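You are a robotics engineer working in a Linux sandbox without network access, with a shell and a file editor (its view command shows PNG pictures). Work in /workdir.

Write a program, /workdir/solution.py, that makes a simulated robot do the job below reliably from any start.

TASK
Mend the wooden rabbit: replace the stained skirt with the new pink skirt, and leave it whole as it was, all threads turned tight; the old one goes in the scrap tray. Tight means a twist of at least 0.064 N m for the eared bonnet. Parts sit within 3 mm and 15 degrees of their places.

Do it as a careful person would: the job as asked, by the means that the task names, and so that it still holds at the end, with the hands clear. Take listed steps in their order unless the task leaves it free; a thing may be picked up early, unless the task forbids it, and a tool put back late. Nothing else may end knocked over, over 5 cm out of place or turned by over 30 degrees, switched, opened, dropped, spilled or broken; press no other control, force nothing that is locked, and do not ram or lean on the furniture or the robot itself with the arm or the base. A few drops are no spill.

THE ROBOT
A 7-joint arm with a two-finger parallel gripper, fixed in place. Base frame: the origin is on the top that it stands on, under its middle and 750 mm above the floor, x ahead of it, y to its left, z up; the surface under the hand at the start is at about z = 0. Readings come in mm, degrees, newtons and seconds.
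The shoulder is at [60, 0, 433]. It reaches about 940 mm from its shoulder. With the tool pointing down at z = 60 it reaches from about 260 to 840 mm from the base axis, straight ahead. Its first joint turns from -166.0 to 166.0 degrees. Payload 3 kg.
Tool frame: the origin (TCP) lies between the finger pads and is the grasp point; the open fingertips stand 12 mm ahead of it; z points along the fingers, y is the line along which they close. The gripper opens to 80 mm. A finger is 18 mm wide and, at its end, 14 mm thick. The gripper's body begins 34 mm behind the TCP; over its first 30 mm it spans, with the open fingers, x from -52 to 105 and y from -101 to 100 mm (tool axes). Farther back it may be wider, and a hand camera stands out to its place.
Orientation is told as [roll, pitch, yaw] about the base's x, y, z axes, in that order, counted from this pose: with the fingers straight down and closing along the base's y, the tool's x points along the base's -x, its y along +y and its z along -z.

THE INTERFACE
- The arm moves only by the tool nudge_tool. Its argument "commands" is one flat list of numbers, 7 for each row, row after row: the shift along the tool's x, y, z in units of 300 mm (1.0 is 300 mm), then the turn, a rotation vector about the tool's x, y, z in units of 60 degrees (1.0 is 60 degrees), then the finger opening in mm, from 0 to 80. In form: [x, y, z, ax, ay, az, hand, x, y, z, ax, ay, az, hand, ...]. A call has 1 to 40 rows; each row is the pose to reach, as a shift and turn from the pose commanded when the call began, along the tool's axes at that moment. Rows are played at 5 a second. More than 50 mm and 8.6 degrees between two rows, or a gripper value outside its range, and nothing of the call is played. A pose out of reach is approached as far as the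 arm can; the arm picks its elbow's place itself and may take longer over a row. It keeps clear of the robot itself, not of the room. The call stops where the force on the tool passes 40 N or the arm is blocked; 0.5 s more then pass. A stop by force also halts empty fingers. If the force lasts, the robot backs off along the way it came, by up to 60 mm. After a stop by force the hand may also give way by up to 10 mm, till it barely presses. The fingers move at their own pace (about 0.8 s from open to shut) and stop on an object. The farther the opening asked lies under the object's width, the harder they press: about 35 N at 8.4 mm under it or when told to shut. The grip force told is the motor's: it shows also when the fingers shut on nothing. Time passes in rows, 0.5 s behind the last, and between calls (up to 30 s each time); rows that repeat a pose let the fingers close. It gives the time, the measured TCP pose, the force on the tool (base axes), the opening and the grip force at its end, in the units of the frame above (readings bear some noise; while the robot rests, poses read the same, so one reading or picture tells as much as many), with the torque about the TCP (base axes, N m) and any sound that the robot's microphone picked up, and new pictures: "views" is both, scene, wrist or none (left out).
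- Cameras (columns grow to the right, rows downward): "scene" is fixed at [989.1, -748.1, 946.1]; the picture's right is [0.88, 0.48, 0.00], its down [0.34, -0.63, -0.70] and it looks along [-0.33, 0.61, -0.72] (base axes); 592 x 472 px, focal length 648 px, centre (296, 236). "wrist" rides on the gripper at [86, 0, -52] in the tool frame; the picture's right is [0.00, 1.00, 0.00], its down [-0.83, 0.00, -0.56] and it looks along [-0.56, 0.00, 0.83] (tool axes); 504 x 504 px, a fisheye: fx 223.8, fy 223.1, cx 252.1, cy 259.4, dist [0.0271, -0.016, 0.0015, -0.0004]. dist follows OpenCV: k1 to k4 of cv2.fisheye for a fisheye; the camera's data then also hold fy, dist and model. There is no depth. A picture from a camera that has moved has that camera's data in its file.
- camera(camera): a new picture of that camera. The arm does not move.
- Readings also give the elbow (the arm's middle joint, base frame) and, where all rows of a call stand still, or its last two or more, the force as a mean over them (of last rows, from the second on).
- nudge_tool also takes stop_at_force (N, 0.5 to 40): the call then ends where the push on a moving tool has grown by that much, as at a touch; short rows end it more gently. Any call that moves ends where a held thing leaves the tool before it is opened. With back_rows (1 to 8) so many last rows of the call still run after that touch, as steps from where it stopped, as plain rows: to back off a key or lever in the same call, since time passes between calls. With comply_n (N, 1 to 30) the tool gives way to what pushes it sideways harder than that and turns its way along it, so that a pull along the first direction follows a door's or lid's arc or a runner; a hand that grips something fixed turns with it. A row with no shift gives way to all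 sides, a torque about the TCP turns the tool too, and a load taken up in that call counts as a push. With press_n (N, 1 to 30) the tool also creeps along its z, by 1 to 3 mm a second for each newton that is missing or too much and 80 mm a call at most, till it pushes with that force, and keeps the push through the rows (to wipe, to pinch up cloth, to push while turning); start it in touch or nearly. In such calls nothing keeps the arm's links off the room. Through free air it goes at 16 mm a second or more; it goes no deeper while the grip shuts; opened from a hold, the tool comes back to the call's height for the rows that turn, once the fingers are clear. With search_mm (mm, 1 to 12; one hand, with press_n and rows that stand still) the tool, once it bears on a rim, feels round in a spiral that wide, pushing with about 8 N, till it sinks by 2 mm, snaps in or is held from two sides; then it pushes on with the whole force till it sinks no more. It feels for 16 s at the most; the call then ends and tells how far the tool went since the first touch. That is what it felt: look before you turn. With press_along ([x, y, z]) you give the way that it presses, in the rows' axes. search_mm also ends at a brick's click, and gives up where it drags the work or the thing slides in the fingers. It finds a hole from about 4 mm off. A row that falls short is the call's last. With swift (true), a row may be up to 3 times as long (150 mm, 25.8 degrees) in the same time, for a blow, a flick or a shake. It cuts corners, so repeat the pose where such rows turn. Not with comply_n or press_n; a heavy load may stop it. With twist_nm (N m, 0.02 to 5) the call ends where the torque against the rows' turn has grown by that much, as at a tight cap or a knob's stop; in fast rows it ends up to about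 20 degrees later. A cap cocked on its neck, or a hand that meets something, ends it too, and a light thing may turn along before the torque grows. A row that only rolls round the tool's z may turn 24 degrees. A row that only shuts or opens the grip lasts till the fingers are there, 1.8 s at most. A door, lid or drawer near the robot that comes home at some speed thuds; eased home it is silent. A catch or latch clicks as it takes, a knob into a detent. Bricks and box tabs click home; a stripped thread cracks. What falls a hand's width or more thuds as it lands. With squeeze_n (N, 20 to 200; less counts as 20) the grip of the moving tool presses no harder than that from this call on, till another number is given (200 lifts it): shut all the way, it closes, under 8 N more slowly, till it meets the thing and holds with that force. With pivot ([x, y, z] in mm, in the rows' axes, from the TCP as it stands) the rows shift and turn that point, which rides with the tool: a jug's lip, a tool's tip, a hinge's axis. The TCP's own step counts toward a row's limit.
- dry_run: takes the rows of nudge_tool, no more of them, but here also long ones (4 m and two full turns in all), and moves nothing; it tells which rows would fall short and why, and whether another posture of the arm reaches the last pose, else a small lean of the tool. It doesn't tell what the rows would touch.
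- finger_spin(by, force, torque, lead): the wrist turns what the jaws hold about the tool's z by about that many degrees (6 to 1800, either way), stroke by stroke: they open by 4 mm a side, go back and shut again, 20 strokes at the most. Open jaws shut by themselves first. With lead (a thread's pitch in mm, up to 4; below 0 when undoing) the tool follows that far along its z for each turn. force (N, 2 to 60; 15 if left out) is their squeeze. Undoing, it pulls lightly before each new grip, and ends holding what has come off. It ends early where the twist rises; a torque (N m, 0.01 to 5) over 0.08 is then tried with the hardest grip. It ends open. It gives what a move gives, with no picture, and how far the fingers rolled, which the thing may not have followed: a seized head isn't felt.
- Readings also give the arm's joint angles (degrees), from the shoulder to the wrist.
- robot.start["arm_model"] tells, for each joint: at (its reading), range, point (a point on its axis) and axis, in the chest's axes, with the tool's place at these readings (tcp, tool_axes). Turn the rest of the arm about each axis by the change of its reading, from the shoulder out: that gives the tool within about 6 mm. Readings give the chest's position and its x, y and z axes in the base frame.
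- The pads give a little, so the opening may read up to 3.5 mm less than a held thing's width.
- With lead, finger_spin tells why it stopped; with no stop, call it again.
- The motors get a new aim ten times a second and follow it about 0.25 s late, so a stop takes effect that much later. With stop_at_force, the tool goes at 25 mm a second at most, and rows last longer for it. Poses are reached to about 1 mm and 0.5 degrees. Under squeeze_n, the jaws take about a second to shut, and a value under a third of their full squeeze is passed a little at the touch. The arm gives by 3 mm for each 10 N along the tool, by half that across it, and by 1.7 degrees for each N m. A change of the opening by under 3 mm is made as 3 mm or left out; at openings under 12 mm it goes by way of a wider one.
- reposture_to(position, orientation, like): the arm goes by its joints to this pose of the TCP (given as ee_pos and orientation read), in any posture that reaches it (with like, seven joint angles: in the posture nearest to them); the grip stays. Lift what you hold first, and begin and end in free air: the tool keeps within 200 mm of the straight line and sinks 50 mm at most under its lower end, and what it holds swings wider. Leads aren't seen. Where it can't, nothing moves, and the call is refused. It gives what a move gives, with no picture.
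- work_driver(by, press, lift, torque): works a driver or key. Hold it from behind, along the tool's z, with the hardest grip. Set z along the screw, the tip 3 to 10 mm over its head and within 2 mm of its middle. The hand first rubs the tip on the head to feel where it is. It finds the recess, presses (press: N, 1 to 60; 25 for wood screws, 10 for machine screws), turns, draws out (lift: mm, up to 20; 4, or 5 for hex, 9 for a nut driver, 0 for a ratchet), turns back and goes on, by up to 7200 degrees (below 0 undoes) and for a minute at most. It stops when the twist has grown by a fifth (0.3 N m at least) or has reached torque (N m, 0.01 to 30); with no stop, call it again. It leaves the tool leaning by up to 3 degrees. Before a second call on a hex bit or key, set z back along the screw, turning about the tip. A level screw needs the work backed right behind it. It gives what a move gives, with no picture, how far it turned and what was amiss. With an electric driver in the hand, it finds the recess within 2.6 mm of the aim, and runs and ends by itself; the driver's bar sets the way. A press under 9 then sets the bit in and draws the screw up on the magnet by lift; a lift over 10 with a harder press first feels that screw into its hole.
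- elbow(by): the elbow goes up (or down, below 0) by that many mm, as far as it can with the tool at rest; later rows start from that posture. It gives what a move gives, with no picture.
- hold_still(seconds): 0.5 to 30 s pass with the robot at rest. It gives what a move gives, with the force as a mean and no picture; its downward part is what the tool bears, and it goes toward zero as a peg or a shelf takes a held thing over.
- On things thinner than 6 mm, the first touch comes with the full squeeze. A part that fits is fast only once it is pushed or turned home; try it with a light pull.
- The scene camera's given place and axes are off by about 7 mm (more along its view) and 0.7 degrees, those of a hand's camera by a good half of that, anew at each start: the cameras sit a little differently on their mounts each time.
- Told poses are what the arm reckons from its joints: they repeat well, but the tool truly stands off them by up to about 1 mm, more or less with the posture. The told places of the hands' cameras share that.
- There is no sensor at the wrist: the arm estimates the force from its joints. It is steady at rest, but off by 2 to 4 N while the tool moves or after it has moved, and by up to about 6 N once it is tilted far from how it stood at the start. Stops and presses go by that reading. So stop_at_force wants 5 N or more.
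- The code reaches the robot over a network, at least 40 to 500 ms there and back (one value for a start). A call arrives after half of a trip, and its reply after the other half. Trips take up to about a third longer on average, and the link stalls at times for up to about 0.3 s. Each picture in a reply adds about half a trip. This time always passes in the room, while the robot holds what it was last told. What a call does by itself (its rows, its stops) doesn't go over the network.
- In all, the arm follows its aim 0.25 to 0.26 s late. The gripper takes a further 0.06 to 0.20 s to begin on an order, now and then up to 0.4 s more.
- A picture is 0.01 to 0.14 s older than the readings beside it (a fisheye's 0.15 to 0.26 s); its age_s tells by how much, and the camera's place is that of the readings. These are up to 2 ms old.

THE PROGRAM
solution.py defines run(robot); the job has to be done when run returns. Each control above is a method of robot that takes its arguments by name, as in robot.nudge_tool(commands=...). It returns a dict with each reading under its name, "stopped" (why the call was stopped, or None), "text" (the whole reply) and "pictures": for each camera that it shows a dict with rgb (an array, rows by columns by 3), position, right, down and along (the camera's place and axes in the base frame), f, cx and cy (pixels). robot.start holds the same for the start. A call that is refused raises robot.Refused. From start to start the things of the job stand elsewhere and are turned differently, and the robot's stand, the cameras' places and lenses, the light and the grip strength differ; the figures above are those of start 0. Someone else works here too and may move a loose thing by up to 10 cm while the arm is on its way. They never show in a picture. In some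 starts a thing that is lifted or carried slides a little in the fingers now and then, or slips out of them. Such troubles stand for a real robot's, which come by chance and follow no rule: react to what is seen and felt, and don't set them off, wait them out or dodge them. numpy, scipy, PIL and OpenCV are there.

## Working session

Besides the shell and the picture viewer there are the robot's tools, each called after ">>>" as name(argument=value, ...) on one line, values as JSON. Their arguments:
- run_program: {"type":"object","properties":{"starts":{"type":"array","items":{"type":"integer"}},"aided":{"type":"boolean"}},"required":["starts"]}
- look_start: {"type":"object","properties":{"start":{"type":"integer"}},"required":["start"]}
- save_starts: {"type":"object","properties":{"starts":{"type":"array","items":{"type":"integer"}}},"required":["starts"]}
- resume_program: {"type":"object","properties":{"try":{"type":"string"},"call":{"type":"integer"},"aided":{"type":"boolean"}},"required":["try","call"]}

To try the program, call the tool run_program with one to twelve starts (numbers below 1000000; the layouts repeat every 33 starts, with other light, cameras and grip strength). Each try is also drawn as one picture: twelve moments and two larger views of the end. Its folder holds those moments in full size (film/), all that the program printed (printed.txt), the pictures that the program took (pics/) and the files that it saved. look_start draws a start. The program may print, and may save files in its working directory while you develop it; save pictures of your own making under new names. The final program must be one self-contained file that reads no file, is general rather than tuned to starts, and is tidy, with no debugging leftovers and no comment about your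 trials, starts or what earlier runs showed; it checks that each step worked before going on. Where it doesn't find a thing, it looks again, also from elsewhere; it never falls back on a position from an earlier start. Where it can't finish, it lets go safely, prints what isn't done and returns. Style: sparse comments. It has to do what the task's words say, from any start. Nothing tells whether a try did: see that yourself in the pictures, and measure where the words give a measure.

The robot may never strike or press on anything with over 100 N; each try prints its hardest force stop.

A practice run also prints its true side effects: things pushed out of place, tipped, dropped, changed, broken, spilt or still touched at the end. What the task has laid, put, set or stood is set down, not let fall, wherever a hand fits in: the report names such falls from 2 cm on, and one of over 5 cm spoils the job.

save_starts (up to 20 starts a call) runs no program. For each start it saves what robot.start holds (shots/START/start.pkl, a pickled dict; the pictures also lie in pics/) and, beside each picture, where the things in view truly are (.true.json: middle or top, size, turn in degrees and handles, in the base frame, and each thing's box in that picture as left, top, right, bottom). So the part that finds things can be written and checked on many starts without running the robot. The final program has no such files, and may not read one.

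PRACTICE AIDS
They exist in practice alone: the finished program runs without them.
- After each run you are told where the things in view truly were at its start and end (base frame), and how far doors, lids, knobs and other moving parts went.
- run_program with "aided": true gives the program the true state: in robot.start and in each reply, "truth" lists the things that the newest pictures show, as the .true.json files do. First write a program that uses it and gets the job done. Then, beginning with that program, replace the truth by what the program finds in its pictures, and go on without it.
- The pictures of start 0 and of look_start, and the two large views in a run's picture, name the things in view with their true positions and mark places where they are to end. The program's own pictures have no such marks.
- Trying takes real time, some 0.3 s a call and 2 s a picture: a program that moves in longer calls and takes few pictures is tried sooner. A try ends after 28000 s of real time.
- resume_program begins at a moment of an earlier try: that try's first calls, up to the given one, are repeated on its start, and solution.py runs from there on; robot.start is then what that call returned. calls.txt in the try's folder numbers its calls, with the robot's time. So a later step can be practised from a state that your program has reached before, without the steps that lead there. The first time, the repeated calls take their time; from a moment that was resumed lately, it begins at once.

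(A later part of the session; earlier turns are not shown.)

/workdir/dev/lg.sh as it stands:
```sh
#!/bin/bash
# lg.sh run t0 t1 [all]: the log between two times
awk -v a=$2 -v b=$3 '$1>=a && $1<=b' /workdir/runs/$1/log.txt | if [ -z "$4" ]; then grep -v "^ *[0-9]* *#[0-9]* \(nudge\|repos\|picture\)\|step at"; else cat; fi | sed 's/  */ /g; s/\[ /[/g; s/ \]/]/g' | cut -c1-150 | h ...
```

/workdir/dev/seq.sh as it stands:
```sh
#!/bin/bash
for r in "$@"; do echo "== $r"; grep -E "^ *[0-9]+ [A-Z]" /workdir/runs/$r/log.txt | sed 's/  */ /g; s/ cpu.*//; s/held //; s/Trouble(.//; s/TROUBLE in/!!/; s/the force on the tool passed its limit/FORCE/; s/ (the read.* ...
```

>>> run_program(starts=[5,6,14,15,17,19,27,41,45,63], aided=true)

```text
start 5: the program ran to its end; ended at 1402 s after 770 calls; force stops 0; side effects: none; picture: runs/039_start5/film.png
truly, at the start (base frame, mm): rabbit stand middle [697.0, -44.0, 86.0], turned 92.0 degrees; pink skirt middle [585.0, -176.0, 25.0], turned -127.0 degrees; blue bodice middle [700.0, -44.0, 91.0], turned 92.0 degrees; ruff collar middle [697.0, -44.0, 115.0], turned 92.0 degrees; wooden rabbit head middle [700.0, -44.0, 140.0], turned 92.0 degrees; eared bonnet middle [697.0, -44.0, 194.0], turned 92.0 degrees; stained skirt middle [697.0, -44.0, 47.0], turned 92.0 degrees; scrap tray top [660.0, 125.0, 4.0], turned 90.0 degrees; ball of yarn middle [379.0, 67.0, 104.0], turned -70.0 degrees; ball of yarn middle [427.0, 153.0, 55.0], turned 99.0 degrees; ball of yarn middle [320.0, 137.0, 48.0], turned -94.0 degrees; wicker basket middle [390.0, 70.0, 43.0], turned -82.0 degrees; ball of yarn middle [448.0, 1.0, 49.0], turned -83.0 degrees; ball of yarn middle [337.0, -14.0, 53.0], turned 110.0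 degrees
truly, at the end (base frame, mm): rabbit stand middle [695.0, -46.0, 86.0], turned 80.0 degrees; pink skirt middle [695.0, -47.0, 47.0], turned 163.0 degrees; blue bodice middle [698.0, -46.0, 91.0], turned 79.0 degrees; ruff collar middle [695.0, -46.0, 115.0], turned 89.0 degrees; wooden rabbit head middle [698.0, -47.0, 140.0], turned 79.0 degrees; eared bonnet middle [695.0, -46.0, 194.0], turned 80.0 degrees; stained skirt middle [652.0, 128.0, 29.0], turned 131.0 degrees; scrap tray top [660.0, 125.0, 4.0], turned 90.0 degrees; doll ear middle [269.0, -163.0, 224.0], turned to 0.1 degrees (shut -60.0, open 60.0); ball of yarn middle [448.0, 1.0, 49.0], turned -83.0 degrees; ball of yarn middle [379.0, 67.0, 104.0], turned -70.0 degrees; far doll arm middle [297.0, -209.0, 67.0], turned to 0.0 degrees (shut -40.0, open 170.0); ball of yarn middle [337.0, -14.0, 53.0], turned 110.0 degrees; doll ear middle [195.0, -161.0, 224.0], turned to 0.1 degrees (shut -60.0, open 60.0); lace roll middle [335.0, -299.0, 18.0], turned -90.0 degrees; pink ribbon roll middle [351.0, -336.0, 19.0], turned -90.0 degrees
truly, parts that move: doll ear turns from -60 (shut) to 60 (open) degrees: 0.1 at the start, 0.1 to 0.1 on the way, 0.1 at the end; doll ear turns from -60 (shut) to 60 (open) degrees: 0.1 at the start, 0.1 to 0.1 on the way, 0.1 at the end; doll ear turns from -60 (shut) to 60 (open) degrees: 0.1 at the start, 0.1 to 0.1 on the way, 0.1 at the end; far doll arm turns from -40 (shut) to 170 (open) degrees: 0 at the start, 0 to 0 on the way, 0 at the end; doll leg turns from -12 (shut) to 85 (open) degrees: -0.1 at the start, -0.1 to -0.1 on the way, -0.1 at the end
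Setback: the part slipped in the fingers.
Setback: the part slipped in the fingers.
Setback: the head is not where it was.

start 6: the program ran to its end; ended at 1309 s after 590 calls; force stops 0; side effects: none; picture: runs/039_start6/film.png
truly, at the start (base frame, mm): rabbit stand middle [627.0, -32.0, 86.0], turned 82.0 degrees; pink skirt middle [664.0, -219.0, 25.0], turned -88.0 degrees; blue bodice middle [631.0, -32.0, 91.0], turned 82.0 degrees; ruff collar middle [627.0, -32.0, 115.0], turned 82.0 degrees; wooden rabbit head middle [631.0, -32.0, 140.0], turned 82.0 degrees; eared bonnet middle [627.0, -32.0, 194.0], turned 82.0 degrees; stained skirt middle [627.0, -32.0, 47.0], turned 82.0 degrees; scrap tray top [660.0, 125.0, 4.0], turned 90.0 degrees; ball of yarn middle [427.0, 153.0, 55.0], turned 99.0 degrees; ball of yarn middle [379.0, 67.0, 104.0], turned -70.0 degrees; ball of yarn middle [320.0, 137.0, 48.0], turned -94.0 degrees; wicker basket middle [390.0, 70.0, 43.0], turned -82.0 degrees; ball of yarn middle [448.0, 1.0, 49.0], turned -83.0 degrees; ball of yarn middle [337.0, -14.0, 53.0], turned 110.0 degrees; scrap tray middle [660.0, 125.0, 11.0], turned 90.0 degrees
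truly, at the end (base frame, mm): rabbit stand middle [627.0, -27.0, 86.0], turned 66.0 degrees; pink skirt middle [627.0, -27.0, 47.0], turned -79.0 degrees; blue bodice middle [630.0, -28.0, 91.0], turned 65.0 degrees; ruff collar middle [626.0, -26.0, 115.0], turned 47.0 degrees; wooden rabbit head middle [629.0, -28.0, 140.0], turned 66.0 degrees; eared bonnet middle [627.0, -27.0, 194.0], turned 65.0 degrees; stained skirt middle [642.0, 115.0, 29.0], turned -6.0 degrees; scrap tray top [660.0, 125.0, 4.0], turned 90.0 degrees; ball of yarn middle [379.0, 67.0, 104.0], turned -70.0 degrees; ball of yarn middle [448.0, 1.0, 49.0], turned -83.0 degrees; doll ear middle [269.0, -163.0, 224.0], turned to 0.1 degrees (shut -60.0, open 60.0); scrap tray middle [660.0, 125.0, 11.0], turned 90.0 degrees; ball of yarn middle [427.0, 153.0, 55.0], turned 99.0 degrees; wicker basket middle [390.0, 70.0, 43.0], turned -82.0 degrees; ball of yarn middle [337.0, -14.0, 53.0], turned 110.0 degrees
truly, parts that move: doll ear turns from -60 (shut) to 60 (open) degrees: 0.1 at the start, 0.1 to 0.1 on the way, 0.1 at the end; doll ear turns from -60 (shut) to 60 (open) degrees: 0.1 at the start, 0.1 to 0.1 on the way, 0.1 at the end; doll ear turns from -60 (shut) to 60 (open) degrees: 0.1 at the start, 0.1 to 0.1 on the way, 0.1 at the end; far doll arm turns from -40 (shut) to 170 (open) degrees: 0 at the start, 0 to 0 on the way, 0 at the end; doll leg turns from -12 (shut) to 85 (open) degrees: -0.1 at the start, -0.1 to -0.1 on the way, -0.1 at the end
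Setback: the collar is not where it was.

start 14: the program ran to its end; ended at 1229 s after 651 calls; force stops 0; side effects: none; picture: runs/039_start14/film.png
truly, at the start (base frame, mm): rabbit stand middle [701.0, -180.0, 86.0], turned 71.0 degrees; pink skirt middle [654.0, -34.0, 25.0], turned 14.0 degrees; blue bodice middle [705.0, -181.0, 91.0], turned 71.0 degrees; ruff collar middle [701.0, -180.0, 115.0], turned 71.0 degrees; wooden rabbit head middle [705.0, -181.0, 140.0], turned 71.0 degrees; eared bonnet middle [701.0, -180.0, 194.0], turned 71.0 degrees; stained skirt middle [701.0, -180.0, 47.0], turned 71.0 degrees; scrap tray top [660.0, 125.0, 4.0], turned 90.0 degrees; ball of yarn middle [379.0, 67.0, 104.0], turned -70.0 degrees; ball of yarn middle [427.0, 153.0, 55.0], turned 99.0 degrees; ball of yarn middle [320.0, 137.0, 48.0], turned -94.0 degrees; wicker basket middle [390.0, 70.0, 43.0], turned -82.0 degrees; ball of yarn middle [448.0, 1.0, 49.0], turned -83.0 degrees; ball of yarn middle [337.0, -14.0, 53.0], turned 110.0 degrees
truly, at the end (base frame, mm): rabbit stand middle [695.0, -182.0, 86.0], turned 66.0 degrees; pink skirt middle [694.0, -181.0, 47.0], turned -20.0 degrees; blue bodice middle [698.0, -184.0, 91.0], turned 65.0 degrees; ruff collar middle [695.0, -182.0, 115.0], turned -107.0 degrees; wooden rabbit head middle [698.0, -184.0, 140.0], turned 65.0 degrees; eared bonnet middle [695.0, -182.0, 194.0], turned 65.0 degrees; stained skirt middle [642.0, 114.0, 29.0], turned 30.0 degrees; scrap tray top [660.0, 125.0, 4.0], turned 90.0 degrees; doll ear middle [269.0, -163.0, 224.0], turned to 0.1 degrees (shut -60.0, open 60.0); pink ribbon roll middle [351.0, -336.0, 19.0], turned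 -90.0 degrees; lace roll middle [335.0, -299.0, 18.0], turned -90.0 degrees; far doll arm middle [297.0, -209.0, 67.0], turned to 0.0 degrees (shut -40.0, open 170.0); framed magnet board middle [405.0, -571.0, 64.0], turned -90.0 degrees; grey ribbon roll middle [310.0, -285.0, 20.0], turned -90.0 degrees
truly, parts that move: doll ear turns from -60 (shut) to 60 (open) degrees: 0.1 at the start, 0.1 to 0.1 on the way, 0.1 at the end; far doll arm turns from -40 (shut) to 170 (open) degrees: 0 at the start, 0 to 0 on the way, 0 at the end; doll leg turns from -12 (shut) to 85 (open) degrees: -0.1 at the start, -0.1 to -0.1 on the way, -0.1 at the end; doll ear turns from -60 (shut) to 60 (open) degrees: 0.1 at the start, 0.1 to 0.1 on the way, 0.1 at the end; doll ear turns from -60 (shut) to 60 (open) degrees: 0.1 at the start, 0.1 to 0.1 on the way, 0.1 at the end
Setback: the part slipped in the fingers.

start 15: the program ran to its end; ended at 736 s after 335 calls; force stops 0; side effects: none; picture: runs/039_start15/film.png
truly, at the start (base frame, mm): rabbit stand middle [269.0, 188.0, 86.0], turned 52.0 degrees; pink skirt middle [146.0, 225.0, 25.0], turned -22.0 degrees; blue bodice middle [272.0, 186.0, 91.0], turned 52.0 degrees; ruff collar middle [269.0, 188.0, 115.0], turned 52.0 degrees; wooden rabbit head middle [272.0, 185.0, 140.0], turned 52.0 degrees; eared bonnet middle [269.0, 188.0, 194.0], turned 52.0 degrees; stained skirt middle [269.0, 188.0, 47.0], turned 52.0 degrees; scrap tray top [343.0, 329.0, 4.0], turned 45.0 degrees; scrap tray middle [343.0, 329.0, 11.0], turned 45.0 degrees
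truly, at the end (base frame, mm): rabbit stand middle [268.0, 189.0, 86.0], turned 57.0 degrees; pink skirt middle [156.0, 202.0, 25.0], turned -3.0 degrees; blue bodice middle [366.0, 214.0, 19.0], turned -29.0 degrees; ruff collar middle [427.0, 277.0, 5.0], turned -57.0 degrees; wooden rabbit head middle [197.0, 67.0, 20.0], turned -89.0 degrees; eared bonnet middle [442.0, 368.0, 33.0], turned -150.0 degrees; stained skirt middle [267.0, 189.0, 47.0], turned 57.0 degrees; scrap tray top [343.0, 329.0, 4.0], turned 45.0 degrees; scrap tray middle [343.0, 329.0, 11.0], turned 45.0 degrees; ball of yarn middle [105.0, 392.0, 49.0], turned -128.0 degrees; ball of yarn middle [198.0, 513.0, 55.0], turned 54.0 degrees; ball of yarn middle [104.0, 486.0, 104.0], turned -115.0 degrees; wicker basket middle [113.0, 481.0, 43.0], turned -127.0 degrees
truly, parts that move: doll ear turns from -60 (shut) to 60 (open) degrees: 0.1 at the start, 0.1 to 0.1 on the way, 0.1 at the end; doll ear turns from -60 (shut) to 60 (open) degrees: 0.1 at the start, 0.1 to 0.1 on the way, 0.1 at the end; doll ear turns from -60 (shut) to 60 (open) degrees: 0.1 at the start, 0.1 to 0.1 on the way, 0.1 at the end; far doll arm turns from -40 (shut) to 170 (open) degrees: 0 at the start, 0 to 0 on the way, 0 at the end
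Setback: the arm finds no clear way.
Setback: the arm finds no clear way.
Setback: the arm finds no clear way.
Setback: the arm finds no clear way.
Setback: the arm finds no clear way.
Setback: the arm finds no clear way.
Giving up: too much went wrong.
Not done: the pink skirt is not on the rabbit; the bodice is not on the rabbit; the collar is not on the rabbit; the head is not on the rabbit; the bonnet is not on the rabbit; the stained skirt is not in the tray; the bonnet is not tight.

start 17: the program ran to its end; ended at 1118 s after 536 calls; force stops 0; side effects: none; picture: runs/039_start17/film.png
truly, at the start (base frame, mm): rabbit stand middle [657.0, -56.0, 86.0], turned 29.0 degrees; pink skirt middle [570.0, -184.0, 25.0], turned 13.0 degrees; blue bodice middle [659.0, -59.0, 91.0], turned 29.0 degrees; ruff collar middle [657.0, -56.0, 115.0], turned 29.0 degrees; wooden rabbit head middle [659.0, -59.0, 140.0], turned 29.0 degrees; eared bonnet middle [657.0, -56.0, 194.0], turned 29.0 degrees; stained skirt middle [657.0, -56.0, 47.0], turned 29.0 degrees; scrap tray top [660.0, 125.0, 4.0], turned 90.0 degrees; ball of yarn middle [379.0, 67.0, 104.0], turned -70.0 degrees; doll ear middle [269.0, -163.0, 224.0], turned to 0.1 degrees (shut -60.0, open 60.0); ball of yarn middle [448.0, 1.0, 49.0], turned -83.0 degrees; doll ear middle [195.0, -161.0, 224.0], turned to 0.1 degrees (shut -60.0, open 60.0); ball of yarn middle [337.0, -14.0, 53.0], turned 110.0 degrees; ball of yarn middle [427.0, 153.0, 55.0], turned 99.0 degrees; wicker basket middle [390.0, 70.0, 43.0], turned -82.0 degrees; ball of yarn middle [320.0, 137.0, 48.0], turned -94.0 degrees
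truly, at the end (base frame, mm): rabbit stand middle [660.0, -56.0, 86.0], turned 21.0 degrees; pink skirt middle [660.0, -56.0, 47.0], turned -47.0 degrees; blue bodice middle [661.0, -59.0, 91.0], turned 21.0 degrees; ruff collar middle [660.0, -55.0, 115.0], turned 21.0 degrees; wooden rabbit head middle [661.0, -59.0, 140.0], turned 19.0 degrees; eared bonnet middle [660.0, -56.0, 194.0], turned 18.0 degrees; stained skirt middle [646.0, 134.0, 29.0], turned 86.0 degrees; scrap tray top [660.0, 125.0, 4.0], turned 90.0 degrees; ball of yarn middle [379.0, 67.0, 104.0], turned -70.0 degrees; ball of yarn middle [448.0, 1.0, 49.0], turned -83.0 degrees; ball of yarn middle [427.0, 153.0, 55.0], turned 99.0 degrees; scrap tray middle [660.0, 125.0, 11.0], turned 90.0 degrees; wicker basket middle [390.0, 70.0, 43.0], turned -82.0 degrees; ball of yarn middle [337.0, -14.0, 53.0], turned 110.0 degrees; ball of yarn middle [320.0, 137.0, 48.0], turned -94.0 degrees; doll ear middle [269.0, -163.0, 224.0], turned to 0.1 degrees (shut -60.0, open 60.0)
truly, parts that move: doll ear turns from -60 (shut) to 60 (open) degrees: 0.1 at the start, 0.1 to 0.1 on the way, 0.1 at the end; doll ear turns from -60 (shut) to 60 (open) degrees: 0.1 at the start, 0.1 to 0.1 on the way, 0.1 at the end; doll ear turns from -60 (shut) to 60 (open) degrees: 0.1 at the start, 0.1 to 0.1 on the way, 0.1 at the end; far doll arm turns from -40 (shut) to 170 (open) degrees: 0 at the start, 0 to 0 on the way, 0 at the end; doll leg turns from -12 (shut) to 85 (open) degrees: -0.1 at the start, -0.1 to -0.1 on the way, -0.1 at the end

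start 19: the program ran to its end; ended at 1014 s after 550 calls; force stops 0; side effects: none; picture: runs/039_start19/film.png
truly, at the start (base frame, mm): rabbit stand middle [672.0, -12.0, 86.0], turned 98.0 degrees; pink skirt middle [653.0, -221.0, 25.0], turned -164.0 degrees; blue bodice middle [676.0, -12.0, 91.0], turned 98.0 degrees; ruff collar middle [672.0, -12.0, 115.0], turned 98.0 degrees; wooden rabbit head middle [676.0, -12.0, 140.0], turned 98.0 degrees; eared bonnet middle [672.0, -12.0, 194.0], turned 98.0 degrees; stained skirt middle [672.0, -12.0, 47.0], turned 98.0 degrees; scrap tray top [660.0, 125.0, 4.0], turned 90.0 degrees; ball of yarn middle [379.0, 67.0, 104.0], turned -70.0 degrees; doll ear middle [269.0, -163.0, 224.0], turned to 0.1 degrees (shut -60.0, open 60.0); ball of yarn middle [448.0, 1.0, 49.0], turned -83.0 degrees; ball of yarn middle [337.0, -14.0, 53.0], turned 110.0 degrees; ball of yarn middle [427.0, 153.0, 55.0], turned 99.0 degrees; wicker basket middle [390.0, 70.0, 43.0], turned -82.0 degrees; doll ear middle [195.0, -161.0, 224.0], turned to 0.1 degrees (shut -60.0, open 60.0); ball of yarn middle [320.0, 137.0, 48.0], turned -94.0 degrees
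truly, at the end (base frame, mm): rabbit stand middle [674.0, -12.0, 86.0], turned 92.0 degrees; pink skirt middle [673.0, -12.0, 47.0], turned -9.0 degrees; blue bodice middle [677.0, -11.0, 91.0], turned 92.0 degrees; ruff collar middle [674.0, -12.0, 115.0], turned 89.0 degrees; wooden rabbit head middle [678.0, -12.0, 140.0], turned 92.0 degrees; eared bonnet middle [674.0, -12.0, 194.0], turned 91.0 degrees; stained skirt middle [649.0, 134.0, 29.0], turned -45.0 degrees; scrap tray top [660.0, 125.0, 4.0], turned 90.0 degrees; doll ear middle [269.0, -163.0, 224.0], turned to 0.1 degrees (shut -60.0, open 60.0); ball of yarn middle [448.0, 1.0, 49.0], turned -83.0 degrees; ball of yarn middle [379.0, 67.0, 104.0], turned -70.0 degrees; ball of yarn middle [337.0, -14.0, 53.0], turned 110.0 degrees; far doll arm middle [297.0, -209.0, 67.0], turned to 0.0 degrees (shut -40.0, open 170.0); doll ear middle [195.0, -161.0, 224.0], turned to 0.1 degrees (shut -60.0, open 60.0); wicker basket middle [390.0, 70.0, 43.0], turned -82.0 degrees; scrap tray middle [660.0, 125.0, 11.0], turned 90.0 degrees
truly, parts that move: doll ear turns from -60 (shut) to 60 (open) degrees: 0.1 at the start, 0.1 to 0.1 on the way, 0.1 at the end; doll ear turns from -60 (shut) to 60 (open) degrees: 0.1 at the start, 0.1 to 0.1 on the way, 0.1 at the end; far doll arm turns from -40 (shut) to 170 (open) degrees: 0 at the start, 0 to 0 on the way, 0 at the end; doll ear turns from -60 (shut) to 60 (open) degrees: 0.1 at the start, 0.1 to 0.1 on the way, 0.1 at the end

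start 27: the program ran to its end; ended at 1626 s after 745 calls; force stops 0; side effects: none; picture: runs/039_start27/film.png
truly, at the start (base frame, mm): rabbit stand middle [668.0, -120.0, 86.0], turned 128.0 degrees; pink skirt middle [536.0, -194.0, 25.0], turned 79.0 degrees; blue bodice middle [671.0, -118.0, 91.0], turned 128.0 degrees; ruff collar middle [668.0, -120.0, 115.0], turned 128.0 degrees; wooden rabbit head middle [671.0, -118.0, 140.0], turned 128.0 degrees; eared bonnet middle [668.0, -120.0, 194.0], turned 128.0 degrees; stained skirt middle [668.0, -120.0, 47.0], turned 128.0 degrees; scrap tray top [660.0, 125.0, 4.0], turned 90.0 degrees; doll ear middle [269.0, -163.0, 224.0], turned to 0.1 degrees (shut -60.0, open 60.0); ball of yarn middle [379.0, 67.0, 104.0], turned -70.0 degrees; ball of yarn middle [448.0, 1.0, 49.0], turned -83.0 degrees; doll ear middle [195.0, -161.0, 224.0], turned to 0.1 degrees (shut -60.0, open 60.0); ball of yarn middle [337.0, -14.0, 53.0], turned 110.0 degrees; wicker basket middle [390.0, 70.0, 43.0], turned -82.0 degrees; far doll arm middle [297.0, -209.0, 67.0], turned to 0.0 degrees (shut -40.0, open 170.0); ball of yarn middle [427.0, 153.0, 55.0], turned 99.0 degrees
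truly, at the end (base frame, mm): rabbit stand middle [668.0, -120.0, 86.0], turned 117.0 degrees; pink skirt middle [669.0, -120.0, 47.0], turned -60.0 degrees; blue bodice middle [672.0, -118.0, 91.0], turned 117.0 degrees; ruff collar middle [668.0, -120.0, 115.0], turned -136.0 degrees; wooden rabbit head middle [672.0, -119.0, 140.0], turned 117.0 degrees; eared bonnet middle [668.0, -120.0, 194.0], turned 117.0 degrees; stained skirt middle [648.0, 132.0, 29.0], turned -160.0 degrees; scrap tray top [660.0, 125.0, 4.0], turned 90.0 degrees; scrap tray middle [660.0, 125.0, 11.0], turned 90.0 degrees; ball of yarn middle [448.0, 1.0, 49.0], turned -83.0 degrees; ball of yarn middle [379.0, 67.0, 104.0], turned -70.0 degrees; ball of yarn middle [427.0, 153.0, 55.0], turned 99.0 degrees; wicker basket middle [390.0, 70.0, 43.0], turned -82.0 degrees; ball of yarn middle [337.0, -14.0, 53.0], turned 110.0 degrees; doll ear middle [269.0, -163.0, 224.0], turned to 0.1 degrees (shut -60.0, open 60.0)
truly, parts that move: doll ear turns from -60 (shut) to 60 (open) degrees: 0.1 at the start, 0.1 to 0.1 on the way, 0.1 at the end; doll ear turns from -60 (shut) to 60 (open) degrees: 0.1 at the start, 0.1 to 0.1 on the way, 0.1 at the end; far doll arm turns from -40 (shut) to 170 (open) degrees: 0 at the start, 0 to 0 on the way, 0 at the end; doll ear turns from -60 (shut) to 60 (open) degrees: 0.1 at the start, 0.1 to 0.1 on the way, 0.1 at the end; doll leg turns from -12 (shut) to 85 (open) degrees: -0.1 at the start, -0.1 to -0.1 on the way, -0.1 at the end
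Setback: the part slipped in the fingers.
Setback: the part slipped in the fingers.
Setback: the part slipped in the fingers.
Setback: the part slipped in the fingers.

start 41: the program ran to its end; ended at 1204 s after 594 calls; force stops 0; side effects: none; picture: runs/039_start41/film.png
truly, at the start (base frame, mm): rabbit stand middle [332.0, -31.0, 86.0], turned -16.0 degrees; pink skirt middle [261.0, 160.0, 25.0], turned 66.0 degrees; blue bodice middle [331.0, -34.0, 91.0], turned -16.0 degrees; ruff collar middle [332.0, -31.0, 115.0], turned -16.0 degrees; wooden rabbit head middle [331.0, -34.0, 140.0], turned -16.0 degrees; eared bonnet middle [332.0, -31.0, 194.0], turned -16.0 degrees; stained skirt middle [332.0, -31.0, 47.0], turned -16.0 degrees; scrap tray top [575.0, -10.0, 4.0], turned 0.0 degrees
truly, at the end (base frame, mm): rabbit stand middle [331.0, -32.0, 86.0], turned -25.0 degrees; pink skirt middle [331.0, -31.0, 47.0], turned -40.0 degrees; blue bodice middle [329.0, -36.0, 91.0], turned -25.0 degrees; ruff collar middle [330.0, -32.0, 115.0], turned -22.0 degrees; wooden rabbit head middle [329.0, -35.0, 140.0], turned -25.0 degrees; eared bonnet middle [331.0, -32.0, 194.0], turned -25.0 degrees; stained skirt middle [568.0, -22.0, 29.0], turned -137.0 degrees; scrap tray top [575.0, -10.0, 4.0], turned 0.0 degrees; scrap tray middle [575.0, -10.0, 11.0], turned 0.0 degrees
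truly, parts that move: doll ear turns from -60 (shut) to 60 (open) degrees: 0.1 at the start, 0.1 to 0.1 on the way, 0.1 at the end; doll ear turns from -60 (shut) to 60 (open) degrees: 0.1 at the start, 0.1 to 0.1 on the way, 0.1 at the end; doll ear turns from -60 (shut) to 60 (open) degrees: 0.1 at the start, 0.1 to 0.1 on the way, 0.1 at the end; far doll arm turns from -40 (shut) to 170 (open) degrees: 0 at the start, 0 to 0 on the way, 0 at the end

start 45: the program ran to its end; ended at 1173 s after 580 calls; force stops 0; side effects: none; picture: runs/039_start45/film.png
truly, at the start (base frame, mm): rabbit stand middle [716.0, -28.0, 86.0], turned 85.0 degrees; pink skirt middle [596.0, -4.0, 25.0], turned 35.0 degrees; blue bodice middle [720.0, -29.0, 91.0], turned 85.0 degrees; ruff collar middle [716.0, -28.0, 115.0], turned 85.0 degrees; wooden rabbit head middle [720.0, -29.0, 140.0], turned 85.0 degrees; eared bonnet middle [716.0, -28.0, 194.0], turned 85.0 degrees; stained skirt middle [716.0, -28.0, 47.0], turned 85.0 degrees; scrap tray top [660.0, 125.0, 4.0], turned 90.0 degrees; ball of yarn middle [427.0, 153.0, 55.0], turned 99.0 degrees; ball of yarn middle [379.0, 67.0, 104.0], turned -70.0 degrees; ball of yarn middle [320.0, 137.0, 48.0], turned -94.0 degrees; wicker basket middle [390.0, 70.0, 43.0], turned -82.0 degrees; ball of yarn middle [448.0, 1.0, 49.0], turned -83.0 degrees; ball of yarn middle [337.0, -14.0, 53.0], turned 110.0 degrees; scrap tray middle [660.0, 125.0, 11.0], turned 90.0 degrees
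truly, at the end (base frame, mm): rabbit stand middle [716.0, -28.0, 86.0], turned 76.0 degrees; pink skirt middle [716.0, -28.0, 47.0], turned -78.0 degrees; blue bodice middle [720.0, -30.0, 91.0], turned 76.0 degrees; ruff collar middle [717.0, -29.0, 115.0], turned 76.0 degrees; wooden rabbit head middle [720.0, -30.0, 140.0], turned 76.0 degrees; eared bonnet middle [716.0, -28.0, 194.0], turned 77.0 degrees; stained skirt middle [643.0, 112.0, 29.0], turned 60.0 degrees; scrap tray top [660.0, 125.0, 4.0], turned 90.0 degrees; ball of yarn middle [448.0, 1.0, 49.0], turned -83.0 degrees; ball of yarn middle [379.0, 67.0, 104.0], turned -70.0 degrees; scrap tray middle [660.0, 125.0, 11.0], turned 90.0 degrees; far doll arm middle [297.0, -209.0, 67.0], turned to 0.0 degrees (shut -40.0, open 170.0); ball of yarn middle [337.0, -14.0, 53.0], turned 110.0 degrees
truly, parts that move: doll ear turns from -60 (shut) to 60 (open) degrees: 0.1 at the start, 0.1 to 0.1 on the way, 0.1 at the end; doll ear turns from -60 (shut) to 60 (open) degrees: 0.1 at the start, 0.1 to 0.1 on the way, 0.1 at the end; far doll arm turns from -40 (shut) to 170 (open) degrees: 0 at the start, 0 to 0 on the way, 0 at the end; doll ear turns from -60 (shut) to 60 (open) degrees: 0.1 at the start, 0.1 to 0.1 on the way, 0.1 at the end; doll leg turns from -12 (shut) to 85 (open) degrees: -0.1 at the start, -0.1 to -0.1 on the way, -0.1 at the end

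start 63: the program ran to its end; ended at 959 s after 434 calls; force stops 0; side effects: bunny bodice is still touched; picture: runs/039_start63/film.png
truly, at the start (base frame, mm): rabbit stand middle [298.0, -76.0, 86.0], turned -10.0 degrees; pink skirt middle [271.0, 37.0, 25.0], turned -109.0 degrees; blue bodice middle [297.0, -80.0, 91.0], turned -10.0 degrees; ruff collar middle [298.0, -76.0, 115.0], turned -10.0 degrees; wooden rabbit head middle [297.0, -80.0, 140.0], turned -10.0 degrees; eared bonnet middle [298.0, -76.0, 194.0], turned -10.0 degrees; stained skirt middle [298.0, -76.0, 47.0], turned -10.0 degrees; scrap tray top [525.0, -10.0, 4.0], turned 0.0 degrees; doll ear middle [237.0, 381.0, 224.0], turned to 0.1 degrees (shut -60.0, open 60.0); ball of yarn middle [467.0, 270.0, 104.0], turned -160.0 degrees; doll ear middle [240.0, 454.0, 224.0], turned to 0.1 degrees (shut -60.0, open 60.0); ball of yarn middle [386.0, 313.0, 53.0], turned 20.0 degrees; ball of yarn middle [401.0, 202.0, 49.0], turned -173.0 degrees; ball of yarn middle [553.0, 223.0, 55.0], turned 9.0 degrees; wicker basket middle [470.0, 260.0, 43.0], turned -172.0 degrees; ball of yarn middle [537.0, 330.0, 48.0], turned 176.0 degrees
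truly, at the end (base frame, mm): rabbit stand middle [298.0, -77.0, 86.0], turned -10.0 degrees; pink skirt middle [380.0, 74.0, 25.0], turned 78.0 degrees; blue bodice middle [367.0, -75.0, 208.0], turned -10.0 degrees; ruff collar middle [379.0, -31.0, 5.0], turned -45.0 degrees; wooden rabbit head middle [256.0, 105.0, 20.0], turned -104.0 degrees; eared bonnet middle [497.0, -105.0, 33.0], turned -75.0 degrees; stained skirt middle [298.0, -77.0, 47.0], turned -10.0 degrees; scrap tray top [525.0, -10.0, 4.0], turned 0.0 degrees; scrap tray middle [525.0, -10.0, 11.0], turned 0.0 degrees; ball of yarn middle [401.0, 202.0, 49.0], turned -173.0 degrees; ball of yarn middle [467.0, 270.0, 104.0], turned -160.0 degrees; ball of yarn middle [553.0, 223.0, 55.0], turned 9.0 degrees; wicker basket middle [470.0, 260.0, 43.0], turned -172.0 degrees; ball of yarn middle [386.0, 313.0, 53.0], turned 20.0 degrees
truly, parts that move: doll ear turns from -60 (shut) to 60 (open) degrees: 0.1 at the start, 0.1 to 0.1 on the way, 0.1 at the end; doll ear turns from -60 (shut) to 60 (open) degrees: 0.1 at the start, 0.1 to 0.1 on the way, 0.1 at the end; doll ear turns from -60 (shut) to 60 (open) degrees: 0.1 at the start, 0.1 to 0.1 on the way, 0.1 at the end; far doll arm turns from -40 (shut) to 170 (open) degrees: 0 at the start, 0 to 0 on the way, 0 at the end
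Setback: a pose was out of reach.
Setback: a pose was out of reach.
Setback: a pose was out of reach.
Setback: a pose was out of reach.
Setback: a pose was out of reach.
Setback: stopped in row 18: the arm was blocked (arm near the robot's body); the commanded pose is now the measured one.
Setback: the arm finds no clear way.
Setback: the arm finds no clear way.
Setback: the arm finds no clear way.
Setback: the arm finds no clear way.
Setback: the arm finds no clear way.
Setback: the arm finds no clear way.
Giving up: too much went wrong.
The hand could not be cleared: the arm finds no clear way.
Not done: the pink skirt is not on the rabbit; the bodice is not on the rabbit; the collar is not on the rabbit; the head is not on the rabbit; the bonnet is not on the rabbit; the stained skirt is not in the tray; the bonnet is not tight.
```

```bash
cd /workdir; N=1300 dev/seq.sh 039_start15 039_start63 039_start27 039_start5 039_start14 039_start6; N=45 dev/lg.sh 039_start15 60 215 | cut -c1-125
```

```text
== 039_start15
 0 SURVEY; 177 FETCH pink; 177 DRAG pink; 213 FIND pink; 248 FETCH pink; 248 DRAG pink; 248 !! drag the arm finds no clear way'); 248 !! fetch the arm finds no clear way'); 268 FETCH pink; 268 DRAG pink; 268 !! drag the arm finds no clear way'); 268 !! fetch the arm finds no clear way'); 276 FETCH pink; 276 DRAG pink; 276 !! drag the arm finds no clear way'); 276 !! fetch the arm finds no clear way'); 285 TAKE_OFF bonnet; 401 PARK bonnet; 466 INSPECT; 486 TAKE_OFF head; 519 PARK head; 573 TAKE_OFF collar; 606 PARK collar; 650 TAKE_OFF bodice; 682 PARK bodice; 723 TAKE_OFF old; 723 !! take_off the arm finds no clear way'); 730 TAKE_OFF old; 730 !! take_off the arm finds no clear way'); 733 TAKE_OFF old; 733 !! take_off the arm finds no clear way'); 733 GIVE_UP;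 736 END;

== 039_start63
 0 SURVEY; 74 FETCH pink; 110 PARK pink; 162 TAKE_OFF bonnet; 266 PARK bonnet; 308 !! park OutOfReach('a pose was out of reach; 316 PARK bonnet; 382 !! park OutOfReach('a pose was out of reach; 389 PARK bonnet; 417 !! park OutOfReach('a pose was out of reach; 425 PARK bonnet; 491 !! park OutOfReach('a pose was out of reach; 499 PARK bonnet; 525 !! park OutOfReach('a pose was out of reach; 533 PARK bonnet; 591 !! park Bump("stopped in row 18: the arm wa; 596 FIND stand bonnet; 670 PARK bonnet; 711 INSPECT; 733 TAKE_OFF head; 770 PARK head; 822 TAKE_OFF collar; 854 PARK collar; 885 TAKE_OFF bodice; 913 PARK bodice; 914 !! park the arm finds no clear way'); 920 PARK bodice; 921 !! park the arm finds no clear way'); 928 PARK bodice; 929 !! park the arm finds no clear way'); 934 PARK bodice; 936 !! park the arm finds no clear way'); 940 PARK bodice; 942 !! park the arm finds no clear way'); 947 PARK bodice; 948 !! park the arm finds no clear way'); 948 GIVE_UP bodice; 957 PARK bodice; 958 !! park the arm finds no clear way'); 958 END;

== 039_start27
 0 SURVEY; 84 TAKE_OFF bonnet; 196 PARK bonnet; 238 INSPECT; 264 TAKE_OFF head; 301 PARK head; 381 TAKE_OFF collar; 412 PARK collar; 429 !! park Slip('the part slipped in the finge; 436 FIND collar; 482 TAKE_OFF bodice; 522 PARK bodice; 556 TAKE_OFF old; 597 SCRAP old; 636 FETCH pink; 663 !! fetch Slip('the part slipped in the fing; 673 FIND pink; 821 FETCH pink; 856 PUT_ON pink; 915 FETCH bodice; 941 PUT_ON bodice; 986 FETCH collar; 1017 PUT_ON collar; 1062 FETCH head; 1091 PUT_ON head; 1104 !! put_on Slip('the part slipped in the fi; 1111 FIND head; 1144 FETCH head; 1176 PARK head; 1225 !! park Slip('the part slipped in the fing; 1236 FIND head; 1282 FETCH head; 1317 PUT_ON head; 1366 INSPECT; 1385 FETCH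 bonnet; 1416 PUT_ON bonnet; 1525 INSPECT; 1550 TIGHTEN; 1597 INSPECT; 1625 END;

== 039_start5
 0 SURVEY; 71 TAKE_OFF bonnet; 172 PARK bonnet; 212 INSPECT; 230 TAKE_OFF head; 262 PARK head; 295 !! park Slip('the part slipped in the finge; 299 FIND head; 339 TAKE_OFF collar; 367 PARK collar; 395 TAKE_OFF bodice; 424 PARK bodice; 475 TAKE_OFF old; 509 SCRAP old; 537 FETCH pink; 564 !! fetch Slip('the part slipped in the fing; 571 FIND pink; 602 FETCH pink; 630 PUT_ON pink; 681 FETCH bodice; 704 PUT_ON bodice; 764 FETCH collar; 786 PUT_ON collar; 820 FETCH head; 849 PARK head; 898 FIND head; 932 FETCH head; 957 PARK head; 996 FIND head; 1034 FETCH head; 1051 !! fetch the head is not where it was'); 1060 FIND head; 1100 FETCH head; 1124 PUT_ON head; 1172 INSPECT; 1190 FETCH bonnet; 1219 PUT_ON bonnet; 1327 INSPECT; 1347 TIGHTEN; 1380 INSPECT; 1402 END;

== 039_start14
 0 SURVEY; 71 TAKE_OFF bonnet; 174 PARK bonnet; 224 INSPECT; 246 TAKE_OFF head; 278 PARK head; 344 TAKE_OFF collar; 369 PARK collar; 411 TAKE_OFF bodice; 441 PARK bodice; 486 TAKE_OFF old; 519 SCRAP old; 560 FETCH pink; 582 PUT_ON pink; 630 FETCH bodice; 652 PUT_ON bodice; 708 FETCH collar; 731 PUT_ON collar; 735 !! put_on Slip('the part slipped in the fin; 741 FIND collar; 770 FETCH collar; 798 PUT_ON collar; 837 FETCH head; 863 PUT_ON head; 939 INSPECT; 958 FETCH bonnet; 987 PUT_ON bonnet; 1101 INSPECT; 1123 TURN_BACK; 1152 INSPECT; 1174 TIGHTEN; 1209 INSPECT; 1229 END;

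== 039_start6
 0 SURVEY; 82 TAKE_OFF bonnet; 196 PARK bonnet; 232 INSPECT; 255 TAKE_OFF head; 294 PARK head; 353 TAKE_OFF collar; 385 PARK collar; 428 TAKE_OFF bodice; 461 PARK bodice; 502 TAKE_OFF old; 539 SCRAP old; 589 FETCH pink; 618 PUT_ON pink; 666 FETCH bodice; 692 PUT_ON bodice; 751 FETCH collar; 764 !! fetch the collar is not where it was'); 775 FIND collar; 810 FETCH collar; 847 PARK collar; 878 FETCH collar; 905 PUT_ON collar; 954 FETCH head; 982 PUT_ON head; 1046 INSPECT; 1067 FETCH bonnet; 1102 PUT_ON bonnet; 1216 INSPECT; 1241 TIGHTEN; 1283 INSPECT; 1308 END;

 60 went way 477 of 907 cost -6.4 heading 90 dip 55 dq [1 0 -1 0 0 0 1]
 67 went way 693 of 907 cost -5.3 heading 180 dip 90 dq [-2 0 1 0 1 1 -2]
 72 went way 511 of 907 cost -5.1 heading 120 dip 90 dq [0 0 0 0 0 0 0]
 76 went way 746 of 907 cost -3.1 heading 150 dip 40 dq [0 0 0 0 0 0 0]
 82 went way 740 of 907 cost -2.5 heading -60 dip 40 dq [-4 0 4 0 0 0 0]
 89 went way 393 of 907 cost -2.5 heading -30 dip 105 dq [-1 2 1 0 2 -1 -2]
 91 search 0.40 stand at [267 191 0] err [-2. 3. 0.] f -38 df 0 tilt 0/0
 91 search 0.39 pink skirt at [143 227 0] err [-3. 2. 0.] f -112 df 112 tilt 0/0
 91 search 0.94 tray at [-39.9 133.8 0.] f-45
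 91 search 0.46 stand at [266 177 0] err [-3. -11. 0.] f -38 df 0 tilt 0/0
 105 went way 30 of 912 cost -3.7 heading -30 dip 90 dq [-3 1 1 0 1 -1 -2]
 112 went way 420 of 912 cost -5.9 heading 150 dip 60 dq [1 -1 -1 0 0 0 1]
 117 went way 231 of 912 cost -5.8 heading -150 dip 60 dq [-3 0 3 0 0 0 -1]
 121 went way 155 of 912 cost -5.0 heading 150 dip 55 dq [0 0 -1 0 0 0 0]
 126 went way 487 of 912 cost -2.8 heading -120 dip 60 dq [-3 0 3 0 1 0 0]
 130 went way 648 of 912 cost -2.7 heading -60 dip 55 dq [-1 0 1 0 0 0 0]
 139 went way 299 of 912 cost -2.1 heading 60 dip 90 dq [-1 2 1 0 2 -1 -1]
 140 search 0.41 stand at [266 187 0] err [-3. -1. 0.] f -38 df 0 tilt 0/0
 140 search 0.44 pink skirt at [145 222 0] err [-1. -3. 0.] f -112 df 111 tilt 0/0
 140 search 0.68 tray at [340.9 330.7 0.] f45
 161 went way 0 of 152 cost -2.5 heading 60 dip 105 dq [0 2 0 0 1 -1 -1]
 169 went way 24 of 152 cost -5.5 heading -150 dip 60 dq [0 0 0 0 0 0 0]
 175 went way 33 of 152 cost -5.6 heading -120 dip 60 dq [-4 0 3 0 0 0 0]
 177 FETCH pink skirt cpu 59
 177 DRAG pink skirt cpu 62
 187 went way 0 of 12 cost 3.7 heading -102 dip 59 dq [-1 0 1 0 0 0 0]
 190 locate 1.31 0s pink skirt at [145 224 0] err [-0.6 -0.5 0.] f -112 df 106 tilt 0/0
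 196 locate 1.12 0s pink skirt at [145 224 0] err [-0.8 -0.7 0.] f -112 df 106 tilt 0/0
 213 FIND pink skirt cpu 63
```

```bash
cd /workdir; wc -l src/*; cat dev/mk.sh; cat dev/plan.py; ls runs | tail -15
```

```text
   58 src/00_head.py
  102 src/10_kin.py
  124 src/12_shapes.py
   83 src/15_view.py
  236 src/17_fit.py
  163 src/20_arm.py
   95 src/30_room.py
  119 src/40_plan.py
  134 src/50_ways.py
  177 src/60_bench.py
  258 src/70_look.py
  389 src/80_job.py
 1938 total
#!/bin/bash
# mk.sh [final | extra.py ...]
cd /workdir; if [ "$1" = final ]; then cat src/*.py > solution.py; else cat src/*.py dev/tail.py "$@" > solution.py; fi; python -m py_compile solution.py; rm -rf __pycache__
_PLAN={}
037_start28
037_start29
037_start31
037_start32
038_start24
039_start14
039_start15
039_start17
039_start19
039_start27
039_start41
039_start45
039_start5
039_start6
039_start63
```

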